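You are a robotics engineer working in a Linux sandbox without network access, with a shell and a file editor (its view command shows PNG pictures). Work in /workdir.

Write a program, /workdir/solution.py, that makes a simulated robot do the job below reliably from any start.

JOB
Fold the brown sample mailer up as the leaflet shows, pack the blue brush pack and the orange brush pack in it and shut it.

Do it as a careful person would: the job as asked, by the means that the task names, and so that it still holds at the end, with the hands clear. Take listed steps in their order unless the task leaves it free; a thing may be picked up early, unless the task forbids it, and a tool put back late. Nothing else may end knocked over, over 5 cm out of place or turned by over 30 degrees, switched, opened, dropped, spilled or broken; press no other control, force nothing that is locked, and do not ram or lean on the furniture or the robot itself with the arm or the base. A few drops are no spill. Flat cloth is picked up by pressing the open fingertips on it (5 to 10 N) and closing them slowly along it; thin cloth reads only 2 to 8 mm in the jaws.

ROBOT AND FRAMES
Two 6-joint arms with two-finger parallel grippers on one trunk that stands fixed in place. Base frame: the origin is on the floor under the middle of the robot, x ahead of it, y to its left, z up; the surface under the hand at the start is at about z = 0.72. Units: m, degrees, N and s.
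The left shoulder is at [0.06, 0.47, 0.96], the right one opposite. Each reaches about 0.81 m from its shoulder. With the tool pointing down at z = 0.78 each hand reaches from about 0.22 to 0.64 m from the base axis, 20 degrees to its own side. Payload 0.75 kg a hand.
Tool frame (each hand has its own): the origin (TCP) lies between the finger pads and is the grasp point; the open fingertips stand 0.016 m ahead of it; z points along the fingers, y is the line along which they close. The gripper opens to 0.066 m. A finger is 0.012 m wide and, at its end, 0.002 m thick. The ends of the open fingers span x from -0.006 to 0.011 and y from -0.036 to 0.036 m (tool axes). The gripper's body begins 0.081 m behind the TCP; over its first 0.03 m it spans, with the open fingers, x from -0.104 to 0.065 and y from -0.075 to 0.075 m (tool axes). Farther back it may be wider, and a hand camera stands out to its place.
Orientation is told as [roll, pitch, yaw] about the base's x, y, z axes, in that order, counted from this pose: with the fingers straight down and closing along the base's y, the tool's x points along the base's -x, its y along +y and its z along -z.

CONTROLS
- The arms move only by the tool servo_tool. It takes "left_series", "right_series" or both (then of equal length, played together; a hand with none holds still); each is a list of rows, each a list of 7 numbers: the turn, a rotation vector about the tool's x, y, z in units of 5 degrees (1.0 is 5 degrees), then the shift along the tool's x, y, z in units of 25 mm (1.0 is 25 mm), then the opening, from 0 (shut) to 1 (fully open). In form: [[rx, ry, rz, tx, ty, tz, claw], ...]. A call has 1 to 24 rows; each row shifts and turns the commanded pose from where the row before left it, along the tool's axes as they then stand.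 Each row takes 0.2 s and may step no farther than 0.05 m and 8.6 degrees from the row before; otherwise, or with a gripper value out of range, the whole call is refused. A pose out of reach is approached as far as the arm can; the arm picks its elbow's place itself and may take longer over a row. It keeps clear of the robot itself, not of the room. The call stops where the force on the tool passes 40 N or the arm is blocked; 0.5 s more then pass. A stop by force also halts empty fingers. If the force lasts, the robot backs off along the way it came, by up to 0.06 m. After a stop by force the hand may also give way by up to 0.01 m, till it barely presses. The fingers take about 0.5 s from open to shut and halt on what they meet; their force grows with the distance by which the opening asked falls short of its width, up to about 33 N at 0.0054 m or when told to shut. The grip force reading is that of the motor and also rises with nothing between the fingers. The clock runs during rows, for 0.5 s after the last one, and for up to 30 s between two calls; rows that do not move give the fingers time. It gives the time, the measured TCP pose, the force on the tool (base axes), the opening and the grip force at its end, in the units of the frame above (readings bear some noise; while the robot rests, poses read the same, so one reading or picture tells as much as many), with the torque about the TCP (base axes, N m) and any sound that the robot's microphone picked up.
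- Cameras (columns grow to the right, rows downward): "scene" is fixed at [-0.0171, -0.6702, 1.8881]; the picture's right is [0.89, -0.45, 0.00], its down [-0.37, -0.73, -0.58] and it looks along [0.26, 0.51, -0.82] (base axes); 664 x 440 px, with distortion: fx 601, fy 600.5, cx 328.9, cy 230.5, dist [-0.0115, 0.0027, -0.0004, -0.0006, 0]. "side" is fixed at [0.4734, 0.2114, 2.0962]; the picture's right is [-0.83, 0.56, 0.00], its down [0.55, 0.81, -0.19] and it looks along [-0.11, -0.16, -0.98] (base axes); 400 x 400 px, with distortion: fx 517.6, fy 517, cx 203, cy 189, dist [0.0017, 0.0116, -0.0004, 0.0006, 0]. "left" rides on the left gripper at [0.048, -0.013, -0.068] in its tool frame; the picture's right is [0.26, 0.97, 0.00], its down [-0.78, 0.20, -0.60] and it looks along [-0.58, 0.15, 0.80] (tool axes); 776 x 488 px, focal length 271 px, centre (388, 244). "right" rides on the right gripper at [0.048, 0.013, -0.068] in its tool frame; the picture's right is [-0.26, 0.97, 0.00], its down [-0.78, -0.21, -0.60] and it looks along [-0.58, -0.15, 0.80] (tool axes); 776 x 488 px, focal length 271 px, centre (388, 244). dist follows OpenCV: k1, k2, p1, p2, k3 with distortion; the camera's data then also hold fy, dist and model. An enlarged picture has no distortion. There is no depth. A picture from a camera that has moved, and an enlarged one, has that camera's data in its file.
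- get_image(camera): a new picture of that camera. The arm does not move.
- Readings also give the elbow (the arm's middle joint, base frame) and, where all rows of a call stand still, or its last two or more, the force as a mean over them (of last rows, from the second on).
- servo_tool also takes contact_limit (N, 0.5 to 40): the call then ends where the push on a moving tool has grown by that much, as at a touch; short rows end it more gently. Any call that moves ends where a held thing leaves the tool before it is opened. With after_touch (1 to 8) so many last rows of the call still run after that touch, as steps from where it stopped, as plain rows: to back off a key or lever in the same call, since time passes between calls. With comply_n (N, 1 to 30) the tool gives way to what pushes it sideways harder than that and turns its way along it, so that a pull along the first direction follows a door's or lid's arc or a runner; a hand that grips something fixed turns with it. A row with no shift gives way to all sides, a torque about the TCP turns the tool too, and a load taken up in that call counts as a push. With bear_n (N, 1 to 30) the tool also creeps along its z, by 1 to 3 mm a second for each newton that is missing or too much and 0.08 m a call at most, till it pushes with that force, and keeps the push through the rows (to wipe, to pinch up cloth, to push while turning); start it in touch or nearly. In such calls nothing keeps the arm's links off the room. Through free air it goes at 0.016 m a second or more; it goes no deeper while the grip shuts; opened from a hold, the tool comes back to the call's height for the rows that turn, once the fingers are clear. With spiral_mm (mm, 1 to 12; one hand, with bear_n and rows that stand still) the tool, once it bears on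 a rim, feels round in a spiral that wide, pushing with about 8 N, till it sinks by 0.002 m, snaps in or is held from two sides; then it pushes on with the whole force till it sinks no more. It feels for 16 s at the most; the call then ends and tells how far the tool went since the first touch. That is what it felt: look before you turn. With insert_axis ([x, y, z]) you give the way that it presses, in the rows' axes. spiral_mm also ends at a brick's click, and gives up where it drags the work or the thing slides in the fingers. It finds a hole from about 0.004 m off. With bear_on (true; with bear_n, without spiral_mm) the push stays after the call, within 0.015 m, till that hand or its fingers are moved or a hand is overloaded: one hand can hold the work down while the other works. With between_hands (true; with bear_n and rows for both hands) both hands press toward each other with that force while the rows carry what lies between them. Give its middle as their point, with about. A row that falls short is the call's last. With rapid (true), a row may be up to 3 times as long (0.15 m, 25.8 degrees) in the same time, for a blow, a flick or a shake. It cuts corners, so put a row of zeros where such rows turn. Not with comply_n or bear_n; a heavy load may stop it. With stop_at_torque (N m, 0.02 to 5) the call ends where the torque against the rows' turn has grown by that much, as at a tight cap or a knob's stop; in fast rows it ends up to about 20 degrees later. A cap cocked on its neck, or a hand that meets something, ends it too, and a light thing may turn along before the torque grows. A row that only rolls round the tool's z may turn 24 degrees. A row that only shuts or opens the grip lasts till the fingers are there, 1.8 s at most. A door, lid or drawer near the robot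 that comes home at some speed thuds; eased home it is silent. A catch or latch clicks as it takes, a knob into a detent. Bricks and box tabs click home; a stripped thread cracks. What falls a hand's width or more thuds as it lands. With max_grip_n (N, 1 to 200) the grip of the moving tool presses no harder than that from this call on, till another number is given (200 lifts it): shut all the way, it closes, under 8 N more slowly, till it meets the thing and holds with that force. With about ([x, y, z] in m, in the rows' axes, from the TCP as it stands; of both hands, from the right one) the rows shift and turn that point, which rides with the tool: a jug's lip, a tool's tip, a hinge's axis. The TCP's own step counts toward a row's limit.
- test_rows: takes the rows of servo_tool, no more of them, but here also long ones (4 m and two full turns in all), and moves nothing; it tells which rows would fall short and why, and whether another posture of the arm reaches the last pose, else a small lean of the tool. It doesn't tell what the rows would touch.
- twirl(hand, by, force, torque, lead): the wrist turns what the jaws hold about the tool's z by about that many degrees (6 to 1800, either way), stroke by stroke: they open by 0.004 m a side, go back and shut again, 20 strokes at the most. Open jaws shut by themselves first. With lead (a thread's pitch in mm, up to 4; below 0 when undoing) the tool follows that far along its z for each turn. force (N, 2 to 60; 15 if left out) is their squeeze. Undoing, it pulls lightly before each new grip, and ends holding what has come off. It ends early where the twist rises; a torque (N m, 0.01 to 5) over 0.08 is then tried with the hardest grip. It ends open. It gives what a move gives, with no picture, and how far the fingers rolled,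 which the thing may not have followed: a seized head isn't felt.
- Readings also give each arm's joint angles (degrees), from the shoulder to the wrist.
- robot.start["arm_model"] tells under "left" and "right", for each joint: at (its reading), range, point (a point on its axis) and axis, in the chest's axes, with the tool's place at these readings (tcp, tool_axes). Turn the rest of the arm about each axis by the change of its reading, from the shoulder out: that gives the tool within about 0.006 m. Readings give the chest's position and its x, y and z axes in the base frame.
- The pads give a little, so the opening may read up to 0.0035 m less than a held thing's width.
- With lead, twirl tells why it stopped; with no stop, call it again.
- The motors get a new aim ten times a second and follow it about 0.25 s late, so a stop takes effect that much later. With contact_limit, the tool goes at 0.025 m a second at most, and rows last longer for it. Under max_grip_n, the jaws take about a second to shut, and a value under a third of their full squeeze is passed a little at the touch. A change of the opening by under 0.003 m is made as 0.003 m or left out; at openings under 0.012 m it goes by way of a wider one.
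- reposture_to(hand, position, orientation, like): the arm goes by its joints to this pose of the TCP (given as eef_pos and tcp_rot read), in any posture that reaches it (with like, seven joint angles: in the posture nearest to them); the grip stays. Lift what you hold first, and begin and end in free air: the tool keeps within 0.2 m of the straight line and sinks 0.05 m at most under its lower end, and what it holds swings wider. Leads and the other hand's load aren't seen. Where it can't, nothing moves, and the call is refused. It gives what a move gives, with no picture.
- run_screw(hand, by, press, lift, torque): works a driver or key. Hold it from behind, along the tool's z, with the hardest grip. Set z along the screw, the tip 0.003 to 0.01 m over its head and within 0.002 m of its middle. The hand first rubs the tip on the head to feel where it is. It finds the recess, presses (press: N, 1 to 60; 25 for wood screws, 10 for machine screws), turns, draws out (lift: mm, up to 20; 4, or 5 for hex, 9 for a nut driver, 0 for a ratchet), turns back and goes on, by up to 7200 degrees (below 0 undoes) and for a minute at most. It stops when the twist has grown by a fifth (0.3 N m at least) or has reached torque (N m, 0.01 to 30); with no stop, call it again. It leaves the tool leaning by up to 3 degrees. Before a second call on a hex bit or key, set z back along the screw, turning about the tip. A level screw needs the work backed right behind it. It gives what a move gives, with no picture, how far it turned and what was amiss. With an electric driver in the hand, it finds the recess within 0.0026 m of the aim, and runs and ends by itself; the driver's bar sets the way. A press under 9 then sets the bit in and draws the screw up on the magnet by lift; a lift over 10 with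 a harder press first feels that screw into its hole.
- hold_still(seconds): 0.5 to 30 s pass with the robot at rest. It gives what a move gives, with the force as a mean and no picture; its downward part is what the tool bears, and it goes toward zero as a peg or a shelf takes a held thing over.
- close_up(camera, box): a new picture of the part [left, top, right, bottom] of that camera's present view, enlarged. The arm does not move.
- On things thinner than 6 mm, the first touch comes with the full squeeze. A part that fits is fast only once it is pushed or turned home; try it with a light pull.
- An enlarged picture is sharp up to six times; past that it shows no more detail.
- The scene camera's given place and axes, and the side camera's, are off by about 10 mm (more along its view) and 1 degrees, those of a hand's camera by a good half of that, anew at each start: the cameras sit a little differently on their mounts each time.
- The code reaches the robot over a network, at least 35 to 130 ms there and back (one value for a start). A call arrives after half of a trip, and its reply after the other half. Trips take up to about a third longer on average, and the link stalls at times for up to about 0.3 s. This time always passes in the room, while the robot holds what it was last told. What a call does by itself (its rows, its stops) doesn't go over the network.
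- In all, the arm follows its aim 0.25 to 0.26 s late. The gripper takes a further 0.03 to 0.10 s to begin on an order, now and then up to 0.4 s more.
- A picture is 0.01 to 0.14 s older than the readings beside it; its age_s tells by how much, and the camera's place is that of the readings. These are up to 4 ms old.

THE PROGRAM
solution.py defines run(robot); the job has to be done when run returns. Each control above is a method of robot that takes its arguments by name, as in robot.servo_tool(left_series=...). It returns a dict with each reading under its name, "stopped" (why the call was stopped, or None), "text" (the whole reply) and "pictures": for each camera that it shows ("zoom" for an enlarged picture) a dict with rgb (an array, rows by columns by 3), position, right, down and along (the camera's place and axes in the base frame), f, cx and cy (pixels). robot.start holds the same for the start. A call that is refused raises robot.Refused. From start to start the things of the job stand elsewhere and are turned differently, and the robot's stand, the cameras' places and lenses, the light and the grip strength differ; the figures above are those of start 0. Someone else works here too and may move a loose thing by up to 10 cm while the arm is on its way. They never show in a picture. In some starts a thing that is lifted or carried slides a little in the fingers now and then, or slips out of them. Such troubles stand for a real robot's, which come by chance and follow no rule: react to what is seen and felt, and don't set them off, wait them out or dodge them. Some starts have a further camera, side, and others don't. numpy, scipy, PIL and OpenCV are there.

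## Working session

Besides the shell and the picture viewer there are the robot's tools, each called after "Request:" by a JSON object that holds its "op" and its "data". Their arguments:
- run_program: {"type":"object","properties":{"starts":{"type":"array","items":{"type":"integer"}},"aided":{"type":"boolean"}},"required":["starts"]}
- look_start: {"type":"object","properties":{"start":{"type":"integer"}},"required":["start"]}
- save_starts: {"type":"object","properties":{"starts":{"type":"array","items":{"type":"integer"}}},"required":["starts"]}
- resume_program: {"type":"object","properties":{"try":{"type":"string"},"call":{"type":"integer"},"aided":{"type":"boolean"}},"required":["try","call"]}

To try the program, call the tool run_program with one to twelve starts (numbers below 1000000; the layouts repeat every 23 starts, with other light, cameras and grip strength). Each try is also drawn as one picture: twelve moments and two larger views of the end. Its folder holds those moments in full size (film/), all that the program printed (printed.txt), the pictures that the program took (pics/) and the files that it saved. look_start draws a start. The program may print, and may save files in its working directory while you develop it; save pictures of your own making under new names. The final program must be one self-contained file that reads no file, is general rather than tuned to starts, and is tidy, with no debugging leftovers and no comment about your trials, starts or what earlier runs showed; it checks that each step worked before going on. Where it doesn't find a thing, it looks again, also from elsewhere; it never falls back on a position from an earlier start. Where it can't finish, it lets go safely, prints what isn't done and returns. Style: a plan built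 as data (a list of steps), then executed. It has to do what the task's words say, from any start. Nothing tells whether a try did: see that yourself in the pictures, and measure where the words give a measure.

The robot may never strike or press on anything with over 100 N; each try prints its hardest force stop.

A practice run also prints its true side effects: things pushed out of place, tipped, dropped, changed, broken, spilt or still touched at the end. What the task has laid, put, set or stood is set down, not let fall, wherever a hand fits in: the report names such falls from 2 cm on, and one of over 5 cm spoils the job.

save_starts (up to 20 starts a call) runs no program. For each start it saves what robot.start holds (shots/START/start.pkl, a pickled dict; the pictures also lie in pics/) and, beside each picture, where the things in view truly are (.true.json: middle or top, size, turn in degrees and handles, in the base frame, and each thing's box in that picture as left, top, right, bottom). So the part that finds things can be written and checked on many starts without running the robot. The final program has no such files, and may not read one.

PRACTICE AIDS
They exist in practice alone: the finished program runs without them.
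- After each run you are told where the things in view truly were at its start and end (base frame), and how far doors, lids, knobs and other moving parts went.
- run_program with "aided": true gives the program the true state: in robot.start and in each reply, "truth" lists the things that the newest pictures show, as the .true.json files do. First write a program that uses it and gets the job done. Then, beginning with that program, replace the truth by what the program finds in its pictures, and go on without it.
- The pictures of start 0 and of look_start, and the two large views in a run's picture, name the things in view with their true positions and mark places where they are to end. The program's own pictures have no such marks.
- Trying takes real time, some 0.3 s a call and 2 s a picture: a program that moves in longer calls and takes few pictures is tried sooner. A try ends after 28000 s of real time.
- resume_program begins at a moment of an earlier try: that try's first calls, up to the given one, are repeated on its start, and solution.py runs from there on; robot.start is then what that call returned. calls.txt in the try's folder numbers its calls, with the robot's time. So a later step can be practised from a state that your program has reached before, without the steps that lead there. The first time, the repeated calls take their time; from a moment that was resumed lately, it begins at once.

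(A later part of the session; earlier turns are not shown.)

```bash
cd /workdir/dev && cat lib0.py kin.py model.py
```

```text
import numpy as np, json, pickle, cv2
from scipy.spatial.transform import Rotation as Rot
from PIL import Image
np.set_printoptions(precision=4,suppress=True,linewidth=160)
R0=np.diag([-1.,1.,-1.])
def rpy2R(r): return Rot.from_euler('xyz',r,degrees=True).as_matrix()@R0
def R2rpy(R): return Rot.from_matrix(R@R0).as_euler('xyz',degrees=True)
def rv(R): return Rot.from_matrix(R).as_rotvec()
def ex(v): return Rot.from_rotvec(v).as_matrix()
def unit(v): v=np.asarray(v,float); return v/np.linalg.norm(v)
def odd(r):
    for l in r['text'].split('\n'):
        if not l.startswith(('left_','right_','clock','chest','left joints allow','right joints allow')) and 'of its own' not in l: print('  !',l)
class Bot:
    def __init__(s,robot):
        s.r=robot; s.last=robot.start; s.cmd={}; s.claw={}
        for h in ('left','right'):
            s.cmd[h]=s.pose(h); s.claw[h]=min(1,s.last[h+'_grip_width']/0.066)
    def pose(s,h): return np.array(s.last[h+'_eef_pos']),rpy2R(s.last[h+'_tcp_rot'])
    def rows(s,h,wps,step=0.03,ang=7):
        p,R=s.cmd[h]; c=s.claw[h]; out=[]
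        for w in wps:
            p1=p if w[0] is None else np.array(w[0],float); R1=R if w[1] is None else w[1]; c1=c if len(w)<3 or w[2] is None else w[2]
            d=rv(R.T@R1); n=int(max(1,np.ceil(np.linalg.norm(p1-p)/step),np.ceil(np.degrees(np.linalg.norm(d))/ang)))
            dp=(p1-p)/n
            for i in range(n):
                out.append(list(np.degrees(d/n)/5)+list(R.T@dp/0.025)+[c1]); R=R@ex(d/n); p=p+dp
            c=c1
        s.cmd[h]=(p,R); s.claw[h]=c
        return out
    def go(s,left=None,right=None,step=0.03,ang=7,**kw):
        ser={h:s.rows(h,w,step,ang) for h,w in (('left',left),('right',right)) if w}
        n=max(len(v) for v in ser.values())
        for h,v in ser.items(): v+= [[0]*6+[v[-1][6]]]*(n-len(v))
        for i in range(0,n,24):
            s.last=s.r.servo_tool(**{h+'_series':[[float(x) for x in r] for r in v[i:i+24]] for h,v in ser.items()},**kw)
            odd(s.last)
            if 'out of reach' in s.last['text']: raise RuntimeError('short')
            if s.last['stopped']: break
        return s.last
    def err(s,h):
        p,R=s.pose(h); pc,Rc=s.cmd[h]
        return 'err mm %s deg %s F %s'%(np.round((p-pc)*1000,1),np.round(np.degrees(rv(R@Rc.T)),1),s.last[h+'_wrist_force'])
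def proj(pic,P):
    d=np.asarray(P)-pic['position']; z=d@pic['along']
    return np.stack([pic['cx']+pic['f']*(d@pic['right'])/z,pic['cy']+pic['f']*(d@pic['down'])/z],-1)
def zoom_at(robot,cam,P,half):
    pic=robot.start['pictures'][cam]; u=proj(pic,P); h,w=pic['rgb'].shape[:2]
    r=half*pic['f']/((P-pic['position'])@pic['along']); ry=r*h/w
    cx=np.clip(u[0],r,w-r); cy=np.clip(u[1],ry,h-ry)
    return robot.close_up(camera=cam,box=[int(cx-r),int(cy-ry),int(cx+r),int(cy+ry)])
def frame(z,y):
    z=unit(z); y=unit(y-z*(np.dot(y,z))); return np.stack([np.cross(y,z),y,z],1)
UP,FORE,HAND=np.hypot(.3,.06),.3,.1997
BEND=np.degrees(np.arctan2(.06,.3))
def ik(h,p,R,flip=False):
    """joint angles (6) as read, for the wrist-down posture; None if out of reach"""
    sg=1 if h=='left' else -1
    w=np.asarray(p)-HAND*R[:,2]-[.06,.47*sg,.96]
    az=np.arctan2(w[1],w[0]); r=np.hypot(w[0],w[1]); d=np.hypot(r,w[2])
    c=(d*d-UP*UP-FORE*FORE)/(2*UP*FORE)
    if abs(c)>1: return None
    e=np.arccos(c); a=np.arctan2(r,w[2])-np.arctan2(FORE*np.sin(e),UP+FORE*np.cos(e))
    F=ex([0,0,az])@ex([0,a+e,0])   # z along the forearm
    Q=F.T@R
    q6=np.arccos(np.clip(Q[2,2],-1,1)); q5=np.arctan2(Q[1,2],Q[0,2]); q7=np.arctan2(Q[2,1],-Q[2,0])
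    if flip: q5,q6,q7=q5-np.sign(q5)*np.pi,-q6,q7-np.sign(q7)*np.pi
    return np.array([-sg*np.degrees(az),np.degrees(a)-BEND,np.degrees(e)+BEND,-sg*np.degrees(q5),np.degrees(q6),-np.degrees(q7)*sg])
def fk(h,q,full=False):
    sg=1 if h=='left' else -1; a=np.radians(q); p=np.array([.06,.47*sg,.96]); R=np.eye(3); J=[]
    for ax,ang,off in (((0,0,-sg),a[0],(0,0,0)),((0,1,0),a[1],(.06,0,.3)),((0,1,0),a[2],(0,0,.3)),((0,0,-sg),a[3],(0,0,0)),((0,1,0),a[4],(0,0,HAND)),((0,0,-sg),a[5],(0,0,0))):
        J.append((p,R@ax)); R=R@ex(np.array(ax)*ang); p=p+R@off
    return (p,R,J) if full else (p,R)
def gravity(h,q):
    """torque of gravity about each joint"""
    p,R,J=fk(h,q,True); sh,el,wr=J[1][0],J[2][0],J[4][0]
    mass=[(0.79,sh+(el-sh)*0.68,1),(0.32,el+(wr-el)*0.35,2),(0.41,el+(wr-el)*0.84,3),(0.115,wr+R[:,2]*0.047,4),(0.6,p+R@[-0.012,0,-0.095],5)]
    return np.array([sum(m*np.cross(c-o,[0,0,-9.81])@ax for m,c,k in mass if k>=j) for j,(o,ax) in enumerate(J)])
from scipy.ndimage import map_coordinates, gaussian_filter1d
THICK=0.0027
def _mirror(half): return half+[(x,-y) for x,y in half[::-1]]
def _panels():
    """name -> (parent, hinge point, hinge axis, outline); mm, on the flat blank"""
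    P={'floor':(None,(0,0),(0,1),_mirror([(-51.5,93.3),(51.5,93.3)])),
       'front':('floor',(-51.5,0),(0,1),_mirror([(-51.5,90),(-113.9,90),(-113.9,11.5),(-108,10),(-103.5,4.5)])),
       'back':('floor',(51.5,0),(0,-1),_mirror([(51.5,90),(114.5,90)])),
       'lid':('back',(114.5,0),(0,-1),_mirror([(114.5,82),(214.1,82)])),
       'tuck':('lid',(214.1,0),(0,-1),_mirror([(214.1,78.6),(251,78.6),(259,77),(265.5,72.5),(270.3,66),(272,58)]))}
    for n,s in (('L',1),('R',-1)):
        def add(name,parent,y,pts): P[name+n]=(parent,(0,s*y),(s,0),[(a,s*b) for a,b in pts])
        ear=[(54.8,90),(54.8,134),(58.8,138),(96.5,138),(111,113),(112.6,90)]
        add('fear','front',90,[(-a,b) for a,b in ear]); add('bear','back',90,ear)
        add('wing','lid',82,[(117.5,82),(118.5,91),(122,101),(128,111),(136,119.5),(147,128.5),(160,137),(189.3,137),(209,82)])
        add('outer','floor',93.3,[(-52.9,93.3),(52.9,93.3),(52.9,156.3),(-52.9,156.3)])
        add('top','outer'+n,156.3,[(-48.8,156.3),(48.8,156.3),(48.6,163),(-48.6,163)])
        add('inner','top'+n,163,[(-48.6,163),(48.6,163),(46,224.8),(10,224.8),(8.5,227.8),(-8.5,227.8),(-10,224.8),(-46,224.8)])
    return P
PANELS=_panels(); NAMES=list(PANELS); HINGES=NAMES[1:]
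def rot(axis,a):
    x,y,z=axis; K=np.array([[0,-z,y],[z,0,-x],[-y,x,0.]]); return np.eye(3)+np.sin(a)*K+(1-np.cos(a))*K@K
def panel_frames(ang):
    """rotation and shift that take each panel's flat points (mid plane z=0) to the mailer's frame"""
    Rs,ts={},{}
    for n,(par,h,ax,_) in PANELS.items():
        if par is None: Rs[n],ts[n]=np.eye(3),np.array([0,0,THICK/2]); continue
        r=rot((*ax,0),np.radians(ang.get(n,0))); h=np.array([*h,0])/1000
        Rs[n]=Rs[par]@r; ts[n]=ts[par]+Rs[par]@(h-r@h)
    return np.array([Rs[n] for n in NAMES]),np.array([ts[n] for n in NAMES])
def _samples(step=5.):
    S=[]; masks=np.zeros((len(NAMES),420,480),np.uint8)
    for i,n in enumerate(NAMES):
        poly=np.array(PANELS[n][3],float)
        cv2.fillPoly(masks[i],[np.round((poly[:,::-1]+[240,130])*16).astype(np.int32)],1,shift=4)
        sgn=np.sign(np.sum(poly[:,0]*np.roll(poly[:,1],-1)-poly[:,1]*np.roll(poly[:,0],-1)))
        loops=[(poly,sgn)]
        if n=='floor': loops+=[(np.array([(-10.9,s*87.7-2.1),(10.9,s*87.7-2.1),(10.9,s*87.7+2.1),(-10.9,s*87.7+2.1)]),-1) for s in (1,-1)]
        for pl,sg in loops:
            for a,b in zip(pl,np.roll(pl,-1,0)):
                L=np.linalg.norm(b-a); d=(b-a)/L; k=max(1,int(round(L/step)))
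                for u in (np.arange(k)+.5)/k:
                    p=a+u*(b-a); hinge=-1
                    for j,m in enumerate(NAMES):
                        par,h,ax,o=PANELS[m]
                        if par and (m==n or par==n) and abs(d@ax)>.999 and abs((p-h)@[ax[1],ax[0]])<.2 and sg==sgn and pl is poly:
                            along=np.array(o)@ax
                            if along.min()<p@ax<along.max(): hinge=j
                    S.append((i,*p,*d,sg*d[1],-sg*d[0],hinge))
    S=np.array(S); z=np.zeros((len(S),1))
    return S[:,0].astype(int),np.hstack([S[:,1:3]/1000,z]),np.hstack([S[:,3:5],z]),np.hstack([S[:,5:7],z]),S[:,7].astype(int),masks
S_PANEL,S_POINT,S_DIR,S_OUT,S_HINGE,MASKS=_samples()
def hidden(P,eye,Rs,ts,own,slack=0.002):
    """which points are hidden from the eye by a panel"""
    out=np.zeros(len(P),bool); far=np.linalg.norm(P-eye,axis=1)
    for i in range(len(NAMES)):
        e=(eye-ts[i])@Rs[i]; q=(P-ts[i])@Rs[i]
        with np.errstate(all='ignore'): u=e[2]/(e[2]-q[:,2])
        ok=(u>0)&((1-u)*far>slack)&(own!=i)
        h=np.round((e+np.where(ok,u,0)[:,None]*(q-e))[:,:2]*1000+[130,240]).astype(int)
        ok&=(h>=0).all(1)&(h<[420,480]).all(1)
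        out[ok]|=MASKS[i,h[ok,0],h[ok,1]]>0
    return out
def brownness(rgb):
    g=cv2.GaussianBlur(rgb.astype(np.float32),(0,0),0.7)
    return g
```

```bash
cd /workdir/dev && cat motion.py plan.py
```

```text
import re
SAG=np.array([0,0.2,0.13,0.3,0.3,0]); PLAY=np.array([0.19,0.45,0.1,0.22,0.27,0.22]); PLAY_LOAD=np.array([0,0.1,0.1,0,0,0])
KP=np.array([2.7,4.8,4.5,1.5,2.8,0.5])
MOUNT={'left':(np.array([0.0475,-0.0126,-0.0687]),ex([-0.5440,-0.4179,1.2643])),'right':(np.array([0.0475,0.0126,-0.0674]),ex([-0.4483,-0.5819,1.7593]))}
LOW,HIGH=np.array([-170,-100,25,-171,-101,-171]),np.array([170,67,170,170,123,171])
HANDS=('left','right'); SIDE={'left':1,'right':-1}; OTHER={'left':'right','right':'left'}; TABLE=0.72
OFFLINE=False
class Short(Exception): pass
def load(h,q,F):
    p,R,J=fk(h,q,True); p=p+R[:,2]*0.016
    return np.array([np.cross(ax,p-o)@F for o,ax in J])
def attitude(body,mount):
    z=-unit(body); x=-unit(mount-z*np.dot(mount,z)); return np.stack([x,np.cross(z,x),z],1)
class Arm:
    def __init__(s,h): s.h=h; s.cal=np.zeros(12); s.side=np.zeros(6); s.offset=np.array([0,0.15,-0.1,0,0,0]); s.bear=np.zeros(3); s.shots=[]; s.cast=None
    def read(s,r):
        h=s.h; s.rp,s.rR=np.array(r[h+'_eef_pos']),rpy2R(r[h+'_tcp_rot']); s.flip=r[h+'_joint angles'][5]<0; s.q=ik(h,s.rp,s.rR,s.flip)
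        s.width=r[h+'_grip_width']*1000; s.force=np.array(r[h+'_wrist_force']); s.torque=np.array(r[h+'_wrist_torque']); s.grip=r[h+'_gripper_force']
    @property
    def pose(s): return fk(s.h,s.q+s.cal[:6])
    def camera(s):
        p,R=s.pose; return R@ex(s.cal[6:9])@MOUNT[s.h][1],p+R@(MOUNT[s.h][0]+s.cal[9:12])
    def joints(s,p,R,flip=None):
        q=ik(s.h,p,R,s.flip if flip is None else flip)
        if q is None: raise Short('%s out of reach'%s.h)
        q=q-s.cal[:6]
        if abs(q[4])<8 or (q<LOW).any() or (q>HIGH).any(): raise Short('%s joint limit %s'%(s.h,q.round()))
        return q
    def order(s,q):
        g=gravity(s.h,q); return q-SAG*g-s.offset+(PLAY+PLAY_LOAD*abs(g))*s.side+load(s.h,q,s.bear)/KP
class Rig:
    def __init__(s,robot):
        s.r=robot; s.arm={h:Arm(h) for h in HANDS}; s.T={}; s.n=0; s.take(robot.start)
        for a in s.arm.values(): a.claw=min(66,a.width); a.goal=a.pose; a.qg=a.q.copy(); a.cmd=(a.rp,a.rR); a.qc=a.q.copy()
    def take(s,r):
        s.last=r
        for a in s.arm.values(): a.read(r)
        s.upd(r); odd(r)
    def swing(s,h,q,depth=0):
        """go straight to these joint angles"""
        a=s.arm[h]; a.side=np.clip(a.side+(q-a.q)/0.5,-1,1); a.bear=np.zeros(3)
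        try: s.aim(h,a.order(q))
        except s.r.Refused as why:
            print('   refused',why)
            if depth>1: raise Short(str(why))
            s.swing(h,(a.q+q)/2,depth+1); s.swing(h,q,depth+1)
        a.goal=fk(h,q+a.cal[:6]); a.qg=q
    def aim(s,h,q):
        a=s.arm[h]; p,R=fk(h,q); s.take(s.r.reposture_to(hand=h,position=p.tolist(),orientation=R2rpy(R).tolist(),like=[*q[:2],0,*q[2:]])); a.cmd=p,R; a.qc=q
    def send(s,orders,rest=2,resume=True,**kw):
        """orders: hand -> list of (joint order, opening), all of one length"""
        hands=list(orders); steps=list(zip(*orders.values())); steps+=steps[-1:]*rest; slipped=False
        while steps:
            ser={h:[] for h in hands}; owner=[]; cmd={h:s.arm[h].cmd for h in hands}
            for i,step in enumerate(steps):
                ends={h:fk(h,q) for h,(q,_) in zip(hands,step)}
                n=int(1+max(max(np.linalg.norm(p-cmd[h][0])/0.046,np.linalg.norm(rv(cmd[h][1].T@R))/0.143) for h,(p,R) in ends.items()))
                if len(owner)+n>24: break
                for h,(q,c) in zip(hands,step):
                    (p,R),(p1,R1)=cmd[h],ends[h]; turn=rv(R.T@R1)/n
                    for k in range(n):
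                        ser[h].append(np.round([*np.degrees(turn)/5,*R.T@(p1-p)/n/0.025,np.clip(c/66,0,1)],7).tolist()); R=R@ex(turn)
                cmd=ends; owner+=[i]*n
            before={h:(a.rp,a.rR) for h,a in s.arm.items() if h not in hands}
            s.take(s.r.servo_tool(**{h+'_series':v for h,v in ser.items()},**kw)); why=s.last['stopped']; done=owner[-1]
            if why:
                row=re.search(r'row (\d+)',why); done=owner[min(int(row[1]),len(owner))-1] if row else done
            for h,(q,c) in zip(hands,steps[done]): a=s.arm[h]; a.cmd=cmd[h]; a.claw=c; a.qc=q
            if why and 'held thing left' in why:
                slipped=True; steps=steps[done:]*resume
                for h,pose in before.items(): a=s.arm[h]; a.cmd=pose; s.send({h:[(a.qc,a.claw)]},rest=0)
                for h in hands: s.aim(h,s.arm[h].qc)
            elif why or 'out of reach' in s.last['text']: raise Short(why)
            else: steps=steps[done+1:]
        return slipped
    def move(s,step=0.01,ang=4,joint=False,free=False,soft=0.1,kw={},**paths):
        tracks={h:[] for h in paths}; at={h:(*s.arm[h].goal,s.arm[h].claw,s.arm[h].qg) for h in paths}
        for i in range(max(map(len,paths.values()))):
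            to={h:w[min(i,len(w)-1)] for h,w in paths.items()}; to={h:(*w,s.arm[h].joints(*w[:2])) for h,w in to.items()}
            n=int(1+max(max(np.linalg.norm(p1-p)/step,np.degrees(np.linalg.norm(rv(R.T@R1)))/ang,abs(c1-c)/2000/step,abs(q1-q).max()/(ang if joint else 10)) for (p,R,c,q),(p1,R1,c1,q1) in zip(at.values(),to.values())))
            for h in paths:
                (p,R,c,q),(p1,R1,c1,q1)=at[h],to[h]; d=rv(R.T@R1)
                tracks[h]+=[(q+(q1-q)*u if joint else s.arm[h].joints(p+(p1-p)*u,R@ex(d*u)),c+(c1-c)*u) for u in np.arange(1,n+1)/n]
            at=to
        orders={h:[] for h in paths}
        for h in paths:
            a=s.arm[h]; was=a.qg if a.bear.any() else a.q; a.goal=at[h][:2]; a.qg=at[h][3]
            for q,c in tracks[h]:
                a.side=np.clip(a.side+(q-was)/soft,-1,1); was=q; orders[h].append((a.order(q),c))
        s.send(orders,**kw)
        if free:
            for h in paths: a=s.arm[h]; a.offset+=0.3*np.clip(a.q-a.qg,-0.4,0.4)*(abs(a.side)>0.99)
    def here(s,h,shift=(0,0,0),back=0,width=None):
        a=s.arm[h]; p,R=a.goal; return p+(s.M@shift-R[:,2]*back)/1000,R,a.claw if width is None else width
    def settle(s,*hands,tol=0.001,tries=4):
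        for _ in range(tries):
            todo={h:[s.here(h)] for h in hands if np.linalg.norm(s.arm[h].pose[0]-s.arm[h].goal[0])>tol}
            if not todo: break
            s.move(free=True,**todo)
    def press(s,tries=5,**forces):
        """lean on what the fingertips meet, with about this force (base axes)"""
        for _ in range(tries):
            orders={}; was={h:s.arm[h].pose[0] for h in forces}
            for h,F in forces.items():
                a=s.arm[h]; a.bear=np.array(F,float); a.side=np.clip(load(h,a.q,a.bear)/0.4,-1,1); orders[h]=[(a.order(a.q),a.claw)]
            s.send(orders)
            for h in list(forces):
                a=s.arm[h]; a.goal=a.pose; a.qg=a.q.copy()
                if (a.pose[0]-was[h])@unit(forces[h])<0.0006: del forces[h]
            if not forces: break
    def ease(s,h,bear,width,rows=6,share=0.5,**kw):
        """gently take the weight off fingertips that stand on something"""
        a=s.arm[h]; a.goal=a.pose; a.qg=a.q.copy(); a.bear=np.array(bear,float); a.side=share*np.clip(load(h,a.q,UPWARD*5)/0.4,-1,1); dq=a.order(a.q)-a.qc
        s.send({h:[(a.qc+dq*k/rows,width) for k in range(1,rows+1)]},**kw)
    def finger(s,h,way):
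        """where the tip of the finger on that side is (mm, mailer frame)"""
        a=s.arm[h]; p,R=a.pose; return (p+R@[0.004,np.sign(R[:,1]@s.M@way)*a.width/2000,0.016]-s.c)@s.M*1000
    def jaws(s,h,width,force=200): a=s.arm[h]; s.send({h:[(a.qc,width)]},max_grip_n=force)
    def wait(s,t): s.take(s.r.hold_still(seconds=t))
    def tip(s,P,body,mount,width=0,finger=None):
        R=s.M@attitude(body,np.array(mount,float)); side=0 if finger is None else np.sign(R[:,1]@s.M@finger)
        return s.c+(s.M@P-R@[4,side*width/2,16])/1000,R,width
    def on(s,panel,angles,P,body,mount,width=0,finger=None):
        Rs,ts=panel_frames(angles); R,t=Rs[NAMES.index(panel)],ts[NAMES.index(panel)]
        return s.tip(R@P+t*1000,R@body,R@mount,width,None if finger is None else R@finger)
    # ---- development aids
    def upd(s,r):
        for t in r.get('truth') or []: s.T[t['name'].replace('brown sample mailer','').strip()]=t
    def look(s):
        m=s.T['']; g=getattr(s,'gauge',np.zeros(3)); s.M=ex([0,0,np.radians(m['yaw']+90+g[2])]); s.c=np.array([*(m['centre'][:2]+g[:2]),TABLE])
        s.ang={k:s.T[v]['now'] if v in s.T else 0 for k,v in LONG.items()}
    def keep(s,view,cam):
        s.n+=1; pickle.dump(dict(call=s.r.n,cam=cam,f=view.f,centre=view.centre,R=view.R,p=view.p,T=dict(s.T),tag=s.tag,arms={h:dict(q=a.q,cal=a.cal,width=a.width,cast=a.cast) for h,a in s.arm.items()},pose=pose_of(s) if hasattr(s,'c') else None,ang=dict(s.ang)),open('k%03d.pkl'%s.r.n,'wb'))
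    def compare(s):
        m=s.T['']; s.gauge=np.r_[(s.c-m['centre'])[:2],(np.degrees(rv(s.M)[2])-m['yaw']-90+180)%360-180]; print('   vs truth',((s.c-m['centre'])[:2]*1000).round(1),round((np.degrees(rv(s.M)[2])-m['yaw']-90+180)%360-180,1),*[(a.cal*np.repeat([1,1,57.3,1000],3)).round(1) for a in s.arm.values()])
    def tipnow(s,h):
        a=s.arm[h]; p,R=a.pose; return ((p+R@np.array([0.004,0,0.016])-s.c)@s.M*1000).round(0).astype(int)
    def st(s,h): a=s.arm[h]; return '%s%s F%s w%.0f'%(h[0],s.tipnow(h),(a.force@s.M).round(0).astype(int),a.width)
    def angles(s):
        m=s.T['']; A={k:s.T[v]['now'] for k,v in LONG.items() if v in s.T}; old=getattr(s,'told',{}); ch={k:v for k,v in A.items() if abs(v-old.get(k,0))>0.9}; s.told={**old,**ch}
        return ' '.join('%s=%.0f'%kv for kv in ch.items())+' |m %s %.0f t%d'%(((np.array(m['centre'])+getattr(s,'gauge',np.zeros(3))*[1,1,0]-s.c)@s.M*1000).round().astype(int)[:2],(m['yaw']+90-np.degrees(rv(s.M)[2])+180)%360-180,m['tilt'])
    def note(s,tag,*hands,**view):
        print(tag,*[s.st(h) for h in hands],s.angles(),s.r.report() if OFFLINE else '')
        if view and OFFLINE: s.r.view(tag,**view)
    def shot(s,tag,cam='scene',half=0.2,at=(0,0,60)):
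        if OFFLINE: return
        if cam in('scene','side'):
            s.r.start['pictures']=s.r.start.get('pictures') or {}
            if cam not in s.r.start['pictures']: s.r.start['pictures'][cam]=s.r.get_image(camera=cam)['pictures'][cam]
            r=zoom_at(s.r,cam,s.c+s.M@at/1000,half)
        else: r=s.r.get_image(camera=cam)
        s.upd(r); pic=r['pictures'].get('zoom') or r['pictures'][cam]; s.n+=1
        Image.fromarray(pic['rgb']).save('v%02d_%s_%s.png'%(s.n,tag,cam))
        pickle.dump(dict(pic={k:v for k,v in pic.items() if k!='rgb'},T=s.T,cam=cam,q={h:a.q for h,a in s.arm.items()},cal={h:a.cal for h,a in s.arm.items()},w={h:a.width for h,a in s.arm.items()},c=s.c,M=s.M),open('v%02d_%s_%s.pkl'%(s.n,tag,cam),'wb'))
LONG={'front':'front wall','back':'back wall','lid':'lid','tuck':'tuck flap'}
for n,s in (('L','left'),('R','right')):
    for k,v in dict(fear='front ear',bear='back ear',wing='lid wing',outer='outer wall',top='wall top',inner='inner wall').items(): LONG[k+n]=s+' '+v
sin=lambda a:np.sin(np.radians(a)); cos=lambda a:np.cos(np.radians(a))
UPWARD=np.array([0,0,1.])
from scipy.ndimage import distance_transform_edt
from scipy.spatial import cKDTree
OUTSIDE=np.array([distance_transform_edt(m==0) for m in MASKS],np.float32)
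def edges(*spans,step=14):
    G=np.stack(np.meshgrid(*[np.linspace(a,b,max(2,int((b-a)/step)+1)) for a,b in spans],indexing='ij'),-1); k=np.zeros(G.shape[:3],int)
    k[[0,-1]]+=1; k[:,[0,-1]]+=1; k[:,:,[0,-1]]+=1; return G[k>=2]
def hand_points(h,width=0):
    y=-13*SIDE[h]; P=[edges((-30,30),(-76,76),(-100,-70)),edges((-104,-30),(-24,24),(-135,-81)),edges((30,66),(y-14,y+14),(-95,-72)),edges((-30,30),(-40,40),(-280,-130),step=30)]
    for t in np.arange(78,21,-8):
        x0,x1,y=[np.interp(t,[0,20,56,66],v) for v in ((-1,-9,-24,-28),(9,16,30,34),(2,10.6,26,26))]; P.insert(0,[(x,s*(y+width/2),16-t) for x in (x0,4,x1) for s in (1,-1)])
    return np.vstack(P)
def clearance(P,angles,pushed=(),nearest=24,spare=5):
    """how far sets of points (mm, mailer frame) keep from the raised panels, and how deep they reach through the pushed one"""
    Rs,ts=panel_frames(angles); d=P[...,2].copy(); through=np.zeros(len(P))
    for n,R,t,out in zip(NAMES,Rs,ts*1000,OUTSIDE):
        if R[2,2]>0.99 and t[2]<8 and n not in pushed: continue
        q=(P-t)@R; u=q[...,:2]+[130,240]; c=np.clip(u,0,[419,479]); beside=out[c[...,0].astype(int),c[...,1].astype(int)]+np.abs(u-c).sum(-1)
        if n in pushed: through=np.maximum(through,np.where((beside<2)&(q[...,2]<12),q[...,2]+2,0).max(1))
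        else:
            d=np.minimum(d,np.hypot(beside,q[...,2])+np.where(np.arange(P.shape[1])<nearest,spare,0))
            depth=np.where(beside<1,q[...,2],0)[:,nearest:]; through=np.maximum(through,np.minimum(depth.max(1),-depth.min(1)))
    return d.min(-1),np.maximum(through,0)
def ikv(h,p,R,flip):
    sg=SIDE[h]; w=p-HAND*R[:,:,2]-[.06,.47*sg,.96]
    az=np.arctan2(w[:,1],w[:,0]); r=np.hypot(w[:,0],w[:,1]); c=(r*r+w[:,2]**2-UP*UP-FORE*FORE)/(2*UP*FORE); e=np.arccos(np.clip(c,-1,1)); a=np.arctan2(r,w[:,2])-np.arctan2(FORE*np.sin(e),UP+FORE*np.cos(e))
    Q=Rot.from_euler('ZY',np.stack([az,a+e],1)).as_matrix().transpose(0,2,1)@R
    q6=np.arccos(np.clip(Q[:,2,2],-1,1)); q5=np.arctan2(Q[:,1,2],Q[:,0,2]); q7=np.arctan2(Q[:,2,1],-Q[:,2,0])
    if flip: q5,q6,q7=q5-np.sign(q5)*np.pi,-q6,q7-np.sign(q7)*np.pi
    return np.degrees(np.stack([-sg*az,a,e,-sg*q5,q6,-q7*sg],1))+[0,-BEND,BEND,0,0,0]
def room(b,h,p,R,flip):
    """joint angles for poses, and how many degrees they have to spare"""
    q=ikv(h,p,R,flip)-b.arm[h].cal[:6]; B=p[:,None]+BODY@R.transpose(0,2,1)
    return q,np.minimum.reduce([(q-LOW).min(1),(HIGH-q).min(1),abs(q[:,4])-12,300*np.maximum(B[...,0]-0.163,B[...,2]-0.838).min(1)])
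def tilted(t,az): return ex(np.radians(t)*np.array([-sin(az),cos(az),0]))
ATTITUDES=np.array([tilted(t,az)@attitude(UPWARD,np.array([cos(r),sin(r),0])) for t in range(0,66,8) for az in np.linspace(0,360,int(30*sin(t))+1,endpoint=False) for r in range(0,360,20)])
def steer(b,h,stations,keep=400,rigid=False):
    """for each station (poses, opening, angles, pushed panel, dislike) pick the pose that keeps the hand clear and the joints free"""
    p,R=b.arm[OTHER[h]].goal; other=cKDTree(((p-b.c)*1000+hand_points(OTHER[h],b.arm[OTHER[h]].claw)@R.T)@b.M); plans=[]
    for flip in (False,True):
        trail=[]
        for p,R,width,angles,pushed,dislike in stations:
            q,spare=room(b,h,p,R,flip)
            if len(trail) in (0,len(stations)-1): spare=np.minimum(spare,room(b,h,p+UPWARD*0.07-R[:,:,2]*0.035,R,flip)[1])
            i=np.nonzero(spare>0)[0]
            if not len(i): break
            P=((p[i,None]-b.c)*1000+hand_points(h,width)@R[i].transpose(0,2,1))@b.M; gap,through=clearance(P,{**b.ang,**angles},pushed)
            apart=other.query(P[:,::3],distance_upper_bound=60)[0].min(1)
            cost=(np.maximum(16-gap,0)/3)**2+(through/2)**2+(np.maximum(14-P[:,24:,2].min(1),0)/1.2)**2+(np.maximum(45-apart,0)/5)**2+(np.maximum(12-spare[i],0)/4)**2+(dislike+np.zeros(len(p)))[i]
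            if trail:
                links=total[:,None]+(((last[:,None]-q[i][None]).astype(np.float32)/20)**2).sum(-1)+1e4*rigid*(trail[-1][0][:,None]!=i); came=links.argmin(0); cost=cost+links.min(0)
            else: came=i*0
            k=np.argsort(cost)[:keep]; total,last=cost[k],q[i[k]]; trail.append((i[k],came[k],gap[k]))
        else:
            j=0; way=[]; gaps=[]
            for (i,came,gap),st in zip(trail[::-1],stations[::-1]): way.insert(0,(st[0][i[j]],st[1][i[j]],st[2])); gaps.insert(0,int(gap[j])); j=came[j]
            plans.append((total[0]+3*(flip!=b.arm[h].flip),flip,way,gaps))
    if not plans: raise Short('no way for the %s hand'%h)
    cost,flip,way,gaps=min(plans,key=lambda x:x[0])
    print('   steer %.0f'%cost,flip,gaps,*['(%.0f,%.0f,%.0f)'%(np.degrees(np.arccos(-R[2,2])),np.degrees(np.arctan2(-R[1,2],-R[0,2])),np.degrees(np.arctan2(-R[1,0],-R[0,0]))) for R in [b.M.T@w[1] for w in way[::3]]])
    return way,flip
def poke(b,P,angles,pushed,dislike=0):
    """a station for the shut fingertips at P, in any attitude"""
    R=b.M@ATTITUDES; return b.c+(b.M@P-R@[4,0,16])/1000,R,0,angles,pushed,dislike
def point(panel,angles,P):
    Rs,ts=panel_frames(angles); i=NAMES.index(panel); return Rs[i]@P+ts[i]*1000
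def leaned(b,P,body,across,width,angles,pushed=(),most=40,dislike=0):
    """a station for the finger on the side 'across' at P; the hand may lean about the line along which it closes"""
    across=unit(across); leans=np.arange(-most,most+1,8); side=np.cross(body,across)
    ws=[b.tip(P,ex(across*np.radians(t))@body,ex(across*np.radians(t))@side*m,width,across) for t in leans for m in (1,-1)]
    return np.array([w[0] for w in ws]),np.array([w[1] for w in ws]),width,angles,pushed,np.repeat((leans/25)**2,2)+dislike
```

```bash
cd /workdir/dev && cat see.py look.py rem.py
```

```text
from scipy.optimize import least_squares
from scipy.spatial import ConvexHull
def block(xs,ys,zs): return np.array([(x,y,z) for x in xs for y in ys for z in zs],float)
def finger_parts(width):
    """convex parts of both fingers (mm, tool frame)"""
    tip=np.vstack([block((-1,10),(0,2),(16,)),block((-9,14),(0,10.6),(-4,)),block((-24,21),(2,27),(-40,))])
    root=np.vstack([block((-24,24),(2,26),(-34,)),block((-26,26),(2,33),(-46,-72))])
    return [(P+[0,width/2,0])*[1,s,1] for P in (tip,root) for s in (1,-1)]
def arm_parts(a):
    """convex parts of an arm (m, base frame)"""
    p,R,J=fk(a.h,a.q+a.cal[:6],True); y=-13*SIDE[a.h]
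    hand=finger_parts(a.width)+[block((-32,32),(-80,80),(-104,-68)),block((-108,0),(-30,30),(-150,-78)),block((20,72),(y-22,y+22),(-110,-64)),block((-45,45),(-48,48),(-240,-100))]
    cube=block(*[(-0.05,0.05)]*3)
    return [p+P@R.T/1000 for P in hand]+[np.vstack([J[i][0]+cube,J[k][0]+cube]) for i,k in ((1,2),(2,4))]
class View:
    """a picture, the place it was taken from, and its distance map to the outline of the brown board"""
    def __init__(s,pic,R,p):
        s.f,s.centre,s.R,s.p=pic['f'],np.array([pic['cx'],pic['cy']]),R,p; s.rgb=pic['rgb']; s.size=np.array(s.rgb.shape[1::-1])
        s.log=np.log(cv2.GaussianBlur(s.rgb.astype(np.float32),(0,0),0.8)+5); s.blind=np.zeros(s.rgb.shape[:2],np.uint8)
    def pixels(s,P,pose=None):
        R,p=pose or (s.R,s.p); d=(P-p)@R
        return s.centre+s.f*d[...,:2]/np.maximum(d[...,2:],1e-3)
    def fill(s,mask,P,grow=0):
        """paint a convex body"""
        if ((P-s.p)@s.R[:,2]<0.006).any():
            P=(P[:,None,None]+(P[None]-P[:,None])[:,:,None]*np.linspace(0,0.5,12)[:,None]).reshape(-1,3); P=P[(P-s.p)@s.R[:,2]>0.006]
        if len(P)>2:
            hull=cv2.convexHull(np.round(s.pixels(P)*16).astype(np.int32)); cv2.fillConvexPoly(mask,hull,1,shift=4)
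            if grow: cv2.polylines(mask,[hull],True,1,2*grow,shift=4)
    def at(s,image,uv,outside=0):
        return map_coordinates(image,[uv[...,1],uv[...,0]],order=1,cval=outside,output=np.float32)
    def free(s,P):
        uv=s.pixels(P); return (s.at(s.blind,uv,1)==0)&((P-s.p)@s.R[:,2]>0.02)&(uv>4).all(-1)&(uv<s.size-5).all(-1)
    def cast(s):
        """the colour cast, taken from the board on the table"""
        P=block(np.arange(0.2,0.62,0.004),np.arange(-0.15,0.5,0.004),[TABLE]); uv=s.pixels(P[s.free(P)]).astype(int); c=s.log[uv[:,1],uv[:,0]]
        c=c[:,:1]-c[:,1:]; c=c[(c[:,1]>0.33)&(c[:,1]<0.8)]
        if len(c)<200: return None
        counts,bins=np.histogram(c[:,1],np.arange(0.33,0.8,0.02))
        return np.median(c[abs(c[:,1]-bins[counts.argmax()])<0.06],axis=0)-[0.19,0.45]
    def sort_colours(s,cast):
        green,s.warm=np.moveaxis(s.log[...,:1]-s.log[...,1:]-cast.astype(np.float32),-1,0)
        fits=np.minimum.reduce([s.warm-0.22,1.05-s.warm,0.16-abs(green-0.42*s.warm),s.log[...,0]-3.0])
        s.brown=cv2.morphologyEx((fits>0).astype(np.uint8),cv2.MORPH_OPEN,np.ones((3,3)))
        s.distance=distance_map(np.where(cv2.dilate(s.brown,np.ones((3,3)))>0,fits,-0.2))
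def distance_map(level):
    """signed distance (px) from the border of the region where level is positive"""
    inside=cv2.morphologyEx((cv2.resize(level,None,fx=2,fy=2)>0).astype(np.uint8),cv2.MORPH_CLOSE,np.ones((5,5)))
    d=cv2.distanceTransform(1-inside,cv2.DIST_L2,5)-cv2.distanceTransform(inside,cv2.DIST_L2,5)
    return cv2.resize((d-0.5*np.sign(d))/2,None,fx=0.5,fy=0.5,interpolation=cv2.INTER_AREA).clip(-300,300)
def locate(view,mask,shapes,height,centre,reach,yaws,cell=0.004):
    """where flat shapes (mm) match a mask best: x, y, yaw, the share that matches and the share in view"""
    half=int(max(np.abs(P).max() for P in shapes)*1.3/1000/cell)+5; n=half+int(reach/cell); u=np.arange(-n,n+1)*cell
    G=block(centre[0]+u,centre[1]+u,[height]).reshape(len(u),len(u),3); seen=view.free(G).astype(np.float32); vote=(view.at(mask,view.pixels(G))*2-1)*seen; best=(-np.inf,)
    for yaw in yaws:
        shape=np.zeros((2*half+1,)*2,np.uint8)
        for P in shapes: cv2.fillPoly(shape,[np.round((placed(P/1000,(0,0,yaw))[:,::-1]/cell+half)*16).astype(np.int32)],1,shift=4)
        template=(2.*shape-cv2.dilate(shape,np.ones((7,7)))).astype(np.float32); score=cv2.matchTemplate(vote,template,cv2.TM_CCORR)
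        i,k=np.unravel_index(score.argmax(),score.shape)
        if score[i,k]>best[0]: best=score[i,k],np.array([*G[i+half,k+half,:2],yaw]),(seen[i:i+2*half+1,k:k+2*half+1]*abs(template)).sum(),abs(template).sum()
    return best[1],best[0]/max(best[2],1),best[2]/best[3]
def placed(P,pose): return P@ex([0,0,pose[2]])[:2,:2].T+pose[:2]
def turned(pose): return ex([0,0,pose[2]]),np.array([*pose[:2],TABLE])
OUTLINES=[np.array(PANELS[n][3],float) for n in NAMES]
def board_points(pose,angles,panels,P):
    """flat points of panels, in the base frame"""
    Rs,ts=panel_frames(angles); M,c=turned(pose)
    return (np.einsum('nij,nj->ni',Rs[panels],P)+ts[panels])@M.T+c
SOLIDS=[np.array([(*p,z) for p in o[ConvexHull(o).vertices] for z in (-1.35,1.35)])/1000 for o in OUTLINES]
def silhouette(view,pose,angles):
    mask=np.zeros_like(view.blind); Rs,ts=panel_frames(angles); M,c=turned(pose)
    for P,R,t in zip(SOLIDS,Rs,ts): view.fill(mask,(P@R.T+t)@M.T+c)
    return mask
def rim(view,pose,angles):
    """the edge points (panel, flat point) that this view shows against something else than the mailer"""
    where=lambda P:board_points(pose,angles,S_PANEL,P); lift=np.array([0,0,THICK/2]); W=where(S_POINT); uv=view.pixels(W)
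    along=view.pixels(where(S_POINT+S_DIR*0.001))-uv; normal=along[:,::-1]*[1,-1]/(np.linalg.norm(along,axis=1)[:,None]+1e-9)
    side=lambda P:np.sign(((view.pixels(where(P))-uv)*normal).sum(1))[:,None]
    normal=normal*side(S_POINT+S_OUT*0.001); P=S_POINT+lift*side(S_POINT+lift); uv=view.pixels(where(P)); mask=silhouette(view,pose,angles)
    keep=view.free(W)&(view.at(mask,uv+2.5*normal)<0.3)&(view.at(mask,uv+6*normal)<0.3)
    return S_PANEL[keep],P[keep]
def fit_camera(view,pose):
    """move a view's camera till the flat blank's outline fits; gives the fit's weight matrix, or None"""
    found,match,share=locate(view,view.brown,OUTLINES,TABLE,pose[:2],0.08,pose[2]+np.radians(np.arange(-12,13,2)))
    if match<0.6 or share<0.15: return None
    (M,c),(M1,c1)=turned(pose),turned(found); view.R,view.p=M@M1.T@view.R,c+M@M1.T@(view.p-c1)
    for scale in (6,2,0.7):
        P=board_points(pose,{},*rim(view,pose,{})); pivot=P.mean(0) if len(P) else c
        moved=lambda x:(ex(x[:3])@view.R,pivot+ex(x[:3])@(view.p-pivot)+x[3:])
        fit=least_squares(lambda x:np.r_[view.at(view.distance,view.pixels(P,moved(x-1)),50),(x[:3]-1)/0.05,(x[3:]-1)/0.02],np.ones(6),loss='cauchy',f_scale=scale,x_scale=[.01]*3+[.002]*3,diff_step=1e-4,max_nfev=25)
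        view.R,view.p=moved(fit.x-1)
    good=abs(fit.fun[:-6])<1.5; view.dbg='%d/%d %.2f'%(good.sum(),len(good),np.median(abs(fit.fun[:-6])))
    if good.sum()<60 or good.mean()<0.65: return None
    T=np.eye(6); T[3:,:3]=np.cross(np.eye(3),view.p-pivot).T
    spread=T@np.linalg.inv(fit.jac.T@fit.jac)@T.T+np.diag([0.001]*3+[0.0003]*3)**2
    return np.linalg.cholesky(np.linalg.inv(spread)).T

def snap(b,h):
    """a picture from a hand's camera"""
    a=b.arm[h]; reply=b.r.get_image(camera=h); b.take(reply); view=View(reply['pictures'][h],*a.camera()); view.q=a.q.copy()
    for P in arm_parts(a)[:4]: view.fill(view.blind,P,4 if a.shots else 14)
    for P in arm_parts(b.arm[OTHER[h]]): view.fill(view.blind,P,4)
    if a.cast is None: a.cast=view.cast()
    view.sort_colours(np.array([0.05,0.1]) if a.cast is None else a.cast); b.keep(view,h)
    return view
FINGER_EDGES=np.array([np.add(p,np.subtract(q,p)*u)+[0,33,0] for p,q in (((9.6,0.8,14),(13.5,11,-8)),((8,0,16),(0,0,16)),((-1.8,0,14),(-10.6,0,-8))) for u in np.linspace(0,1,5)])/1000
def solve_arms(b,fingers=()):
    """the joint and camera offsets of both arms, and the blank's places, that explain all shots"""
    def misfit(x):
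        cals,places=dict(zip(HANDS,x[:24].reshape(2,12))),x[24:].reshape(-1,3); out=[((places-b.places)/[0.03,0.03,0.05]).ravel()]
        for h,cal in cals.items():
            R0,p0=ex(cal[6:9])@MOUNT[h][1],MOUNT[h][0]+cal[9:]; out.append(cal/np.repeat([1,3,0.008,0.007],3))
            for i,q,Rc,pc,weight in b.arm[h].shots:
                p,R=fk(h,q+cal[:6]); M,c=turned(places[i]); out.append(weight@np.r_[rv(M.T@R@R0@Rc.T),(p+R@p0-c)@M-pc])
            if h in fingers: view,distance=fingers[h]; out.append(view.at(distance,view.pixels(np.vstack([FINGER_EDGES,FINGER_EDGES*[1,-1,1]]),(R0,p0)))/2)
        return np.concatenate(out)
    scale=np.r_[np.tile(np.repeat([1,1,0.01,0.003],3),2),np.tile([0.003,0.003,0.01],len(b.places))]; x0=np.r_[b.arm['left'].cal,b.arm['right'].cal,np.ravel(b.places)]
    x=x0+scale*(least_squares(lambda u:misfit(x0+scale*(u-1)),np.ones(len(x0)),loss='soft_l1',f_scale=1.5,diff_step=1e-3,max_nfev=20).x-1)
    for h,cal in zip(HANDS,x[:24].reshape(2,12)): a=b.arm[h]; a.cal=cal; a.goal=fk(h,a.qg+cal[:6])
    b.places=list(x[24:].reshape(-1,3)); set_pose(b,b.places[-1])
def add_shot(b,h,view):
    weight=fit_camera(view,pose_of(b)); a=b.arm[h]; print('   shot',h,getattr(view,'dbg',None),weight is not None)
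    if weight is not None:
        T=np.kron(np.eye(2),b.M); a.shots.append((len(b.places)-1,view.q,b.M.T@view.R,(view.p-b.c)@b.M,weight@T)); solve_arms(b)
    return weight is not None
def finger_map(views):
    """distance map to the outline of the open fingers: what stays dark in all pictures"""
    light=np.max([v.log[...,1]-np.percentile(v.log[:150,:,1],60) for v in views],axis=0)
    return views[0],distance_map((-0.3-light).astype(np.float32))
def fkv(h,Q):
    """tool positions and axes, elbows and wrists for rows of joint angles"""
    sg=SIDE[h]; a=np.radians(Q); turn=lambda seq,*v:Rot.from_euler(seq,np.stack(v,1)).as_matrix()
    elbow=[.06,.47*sg,.96]+turn('ZY',-sg*a[:,0],a[:,1])@[.06,0,.3]; F=turn('ZY',-sg*a[:,0],a[:,1]+a[:,2]); wrist=elbow+F[:,:,2]*FORE
    R=F@turn('ZYZ',-sg*a[:,3],a[:,4],-sg*a[:,5]); return wrist+R[:,:,2]*HAND,R,elbow,wrist
def arm_points(b,h,Q,width):
    p,R,elbow,wrist=fkv(h,Q+b.arm[h].cal[:6]); hand=np.vstack([block((4,),(-width/2,width/2),(16,)),hand_points(h,width)]); hand=hand[hand[:,2]>-230]
    links=elbow[:,None]+(wrist-elbow)[:,None]*np.linspace(0,1,6)[:,None]
    return np.concatenate([p[:,None]+hand@R.transpose(0,2,1)/1000,(links[:,:,None]+block(*[(-0.035,0.035)]*3)).reshape(len(Q),-1,3)],1)
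def gaps(b,h,Q,width):
    """how far (mm) an arm at these joint angles keeps from everything around it"""
    P=arm_points(b,h,Q,width); x,y,z=np.moveaxis(P,-1,0); g=b.arm[OTHER[h]]; other=cKDTree(arm_points(b,g.h,g.qg[None],g.claw)[0])
    leaflet=np.maximum.reduce([b.leaflet[0]+0.25*(z-TABLE)-x,abs(y-b.leaflet[1])-0.28,z-1.08]); tray=np.maximum(np.hypot(x-b.tray[0],y-b.tray[1])-0.13,z-TABLE-0.022)
    room=np.minimum.reduce([np.maximum(x-0.155,z-0.83),leaflet,tray,np.maximum(0.53-y,z-0.83)]).min(1)*1000; apart=other.query(P[:,::3],distance_upper_bound=0.1)[0].min(1)*1000-25
    gap,through=clearance((P-b.c)@b.M*1000,b.ang,nearest=0)
    return np.minimum.reduce([room,apart,gap-through])
def travel(b,h,q,width=None,want=22):
    """go by the joints, round whatever is in the way"""
    a=b.arm[h]; width=a.claw if width is None else width; q0=a.qg
    def raised(q):
        p,R=fkv(h,q[None]+a.cal[:6])[:2]; Q=np.vstack([ikv(h,p+shift,R,q[4]<0) for shift in ((0,0,0.07),(-0.03,0,0.15),(0,0.1*SIDE[h],0.1))])-a.cal[:6]
        return [[]]+[[v] for v in Q if (v>LOW).all() and (v<HIGH).all() and v[4]*q[4]>0 and abs(v[4])>12]+[[np.r_[q[0],min(q[1],-5),95,q[3:]]]]
    ways=[np.array([q0,*u,*v,q]) for u in raised(q0) for v in raised(q)]+[np.array([q0,np.r_[HOME[h],q0[3:]],np.r_[HOME[h],q[3:]],q])]
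    length=lambda w:np.abs(np.diff(w,axis=0)*[2,2,2,1,1,1]).max(1).sum(); best=(-np.inf,None); ends=gaps(b,h,np.array([q0,q]),max(width,a.claw))
    for way in sorted(ways,key=length):
        Q=np.vstack([np.linspace(u,v,int(np.abs((v-u)*[3,3,3,1,1,0.7]).max()/7)+2) for u,v in zip(way,way[1:])]); tips=fkv(h,Q)[0]
        need=np.minimum(want,np.min([e-2+150*np.linalg.norm(tips-t,axis=1) for e,t in zip(ends,tips[[0,-1]])],axis=0)); spare=(gaps(b,h,Q,max(width,a.claw))-need).min()
        if spare>best[0]: best=spare,way
        if spare>=0: break
    if best[0]<-5 or len(best[1])>2: print('   travel',h,len(best[1]),'%.0f'%best[0],ends.round())
    for v in best[1][1:]: b.swing(h,v)
    if abs(width-a.claw)>1: b.jaws(h,width)
def viewpoints(b,h,targets,distances,count=500):
    """joint angles from which the hand's camera sees a target above its fingers"""
    rng=np.random.default_rng(0); R=ATTITUDES[rng.integers(len(ATTITUDES),size=8*count)]; a=b.arm[h]
    p=np.array(targets)[rng.integers(len(targets),size=len(R))]-R@unit([-0.22,0,1])*rng.choice(distances,len(R))[:,None]-R@MOUNT[h][0]
    q,spare=room(b,h,p,R,a.flip); return q[(spare>8)&(abs(q[:,4])>20)][:count]
def gather(b,h,count):
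    """take pictures of the flat blank in postures that differ as much as they can, and calibrate the arm from them"""
    a=b.arm[h]; Q=viewpoints(b,h,[b.c+b.M@(x,y*SIDE[h],0) for x,y in ((0,0.03),(0.04,0.1),(-0.03,0.1))],(0.17,0.21,0.26,0.32)); Q=Q[gaps(b,h,Q,66)>(30 if a.shots else 50)]
    p,R=fkv(h,Q)[:2]; apart=lambda q:np.linalg.norm((Q-q)*[3,3,3,1,1.5,0.8],axis=1); tried=[shot[1] for shot in a.shots]; want=len(tried)+count; views=[]
    for _ in range(count+4):
        worth=np.min([apart(q) for q in tried],axis=0)-0.25*apart(a.qg) if a.shots else 600*p[:,2]-300*R[:,2,2]-0.5*apart(a.qg)+sum(np.minimum(apart(q),60) for q in tried)
        tried.append(Q[worth.argmax()]); travel(b,h,tried[-1],66,30); views.append(snap(b,h)); add_shot(b,h,views[-1])
        if len(a.shots)==want: return views
    raise Short('the %s camera does not find the flat mailer'%h)
def scene_view(b):
    reply=b.r.get_image(camera='scene'); b.take(reply); pic=reply['pictures']['scene']; view=View(pic,np.stack([pic[k] for k in ('right','down','along')],1),np.array(pic['position']))
    for a in b.arm.values():
        for P in arm_parts(a): view.fill(view.blind,P,6)
    cast=view.cast(); view.sort_colours(np.array([0.05,0.1]) if cast is None else cast); b.keep(view,'scene')
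    return view
class Counted:
    def __init__(s,r,n): s.__dict__.update(r=r,n=n)
    def __getattr__(s,k):
        v=getattr(s.r,k)
        if k in('start','Refused'): return v
        def f(**kw): s.n+=1; return v(**kw)
        return f
def run(robot):
    import base64,traceback,sys,time
    real=sys.stdout; sys.stdout=open('log.txt','w',buffering=1)
    try: run2(robot)
    finally: sys.stdout=real
def run2(robot):
    import base64,traceback,time
    t0=time.time()
    r=Counted(robot,0); b=Rig(r)
    if STATE:
        n,d,arms=pickle.loads(base64.b64decode(STATE)); r.n=n; b.__dict__.update(d)
        for h in HANDS: b.arm[h].__dict__.update(arms[h])
        b.take(robot.start)
    try:
        for i in range(FROM,min(TO,len(STEPS))):
            st=STEPS[i]; b.tag=i; print('==',i,st[0].__name__,*st[1:],b.last['clock'],r.n,'real %.0f'%(time.time()-t0)); st[0](b,*st[1:])
            pickle.dump((r.n,{k:v for k,v in b.__dict__.items() if k not in('r','arm','last')},{h:b.arm[h].__dict__ for h in HANDS}),open('st%d.pkl'%(i+1),'wb'))
    except Exception as e:
        print(type(e).__name__,e,[(f.name,f.lineno) for f in traceback.extract_tb(e.__traceback__)][1:]); b.note('fail',*HANDS)
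    print('end',b.last['clock'],r.n,'real %.0f'%(time.time()-t0))
```

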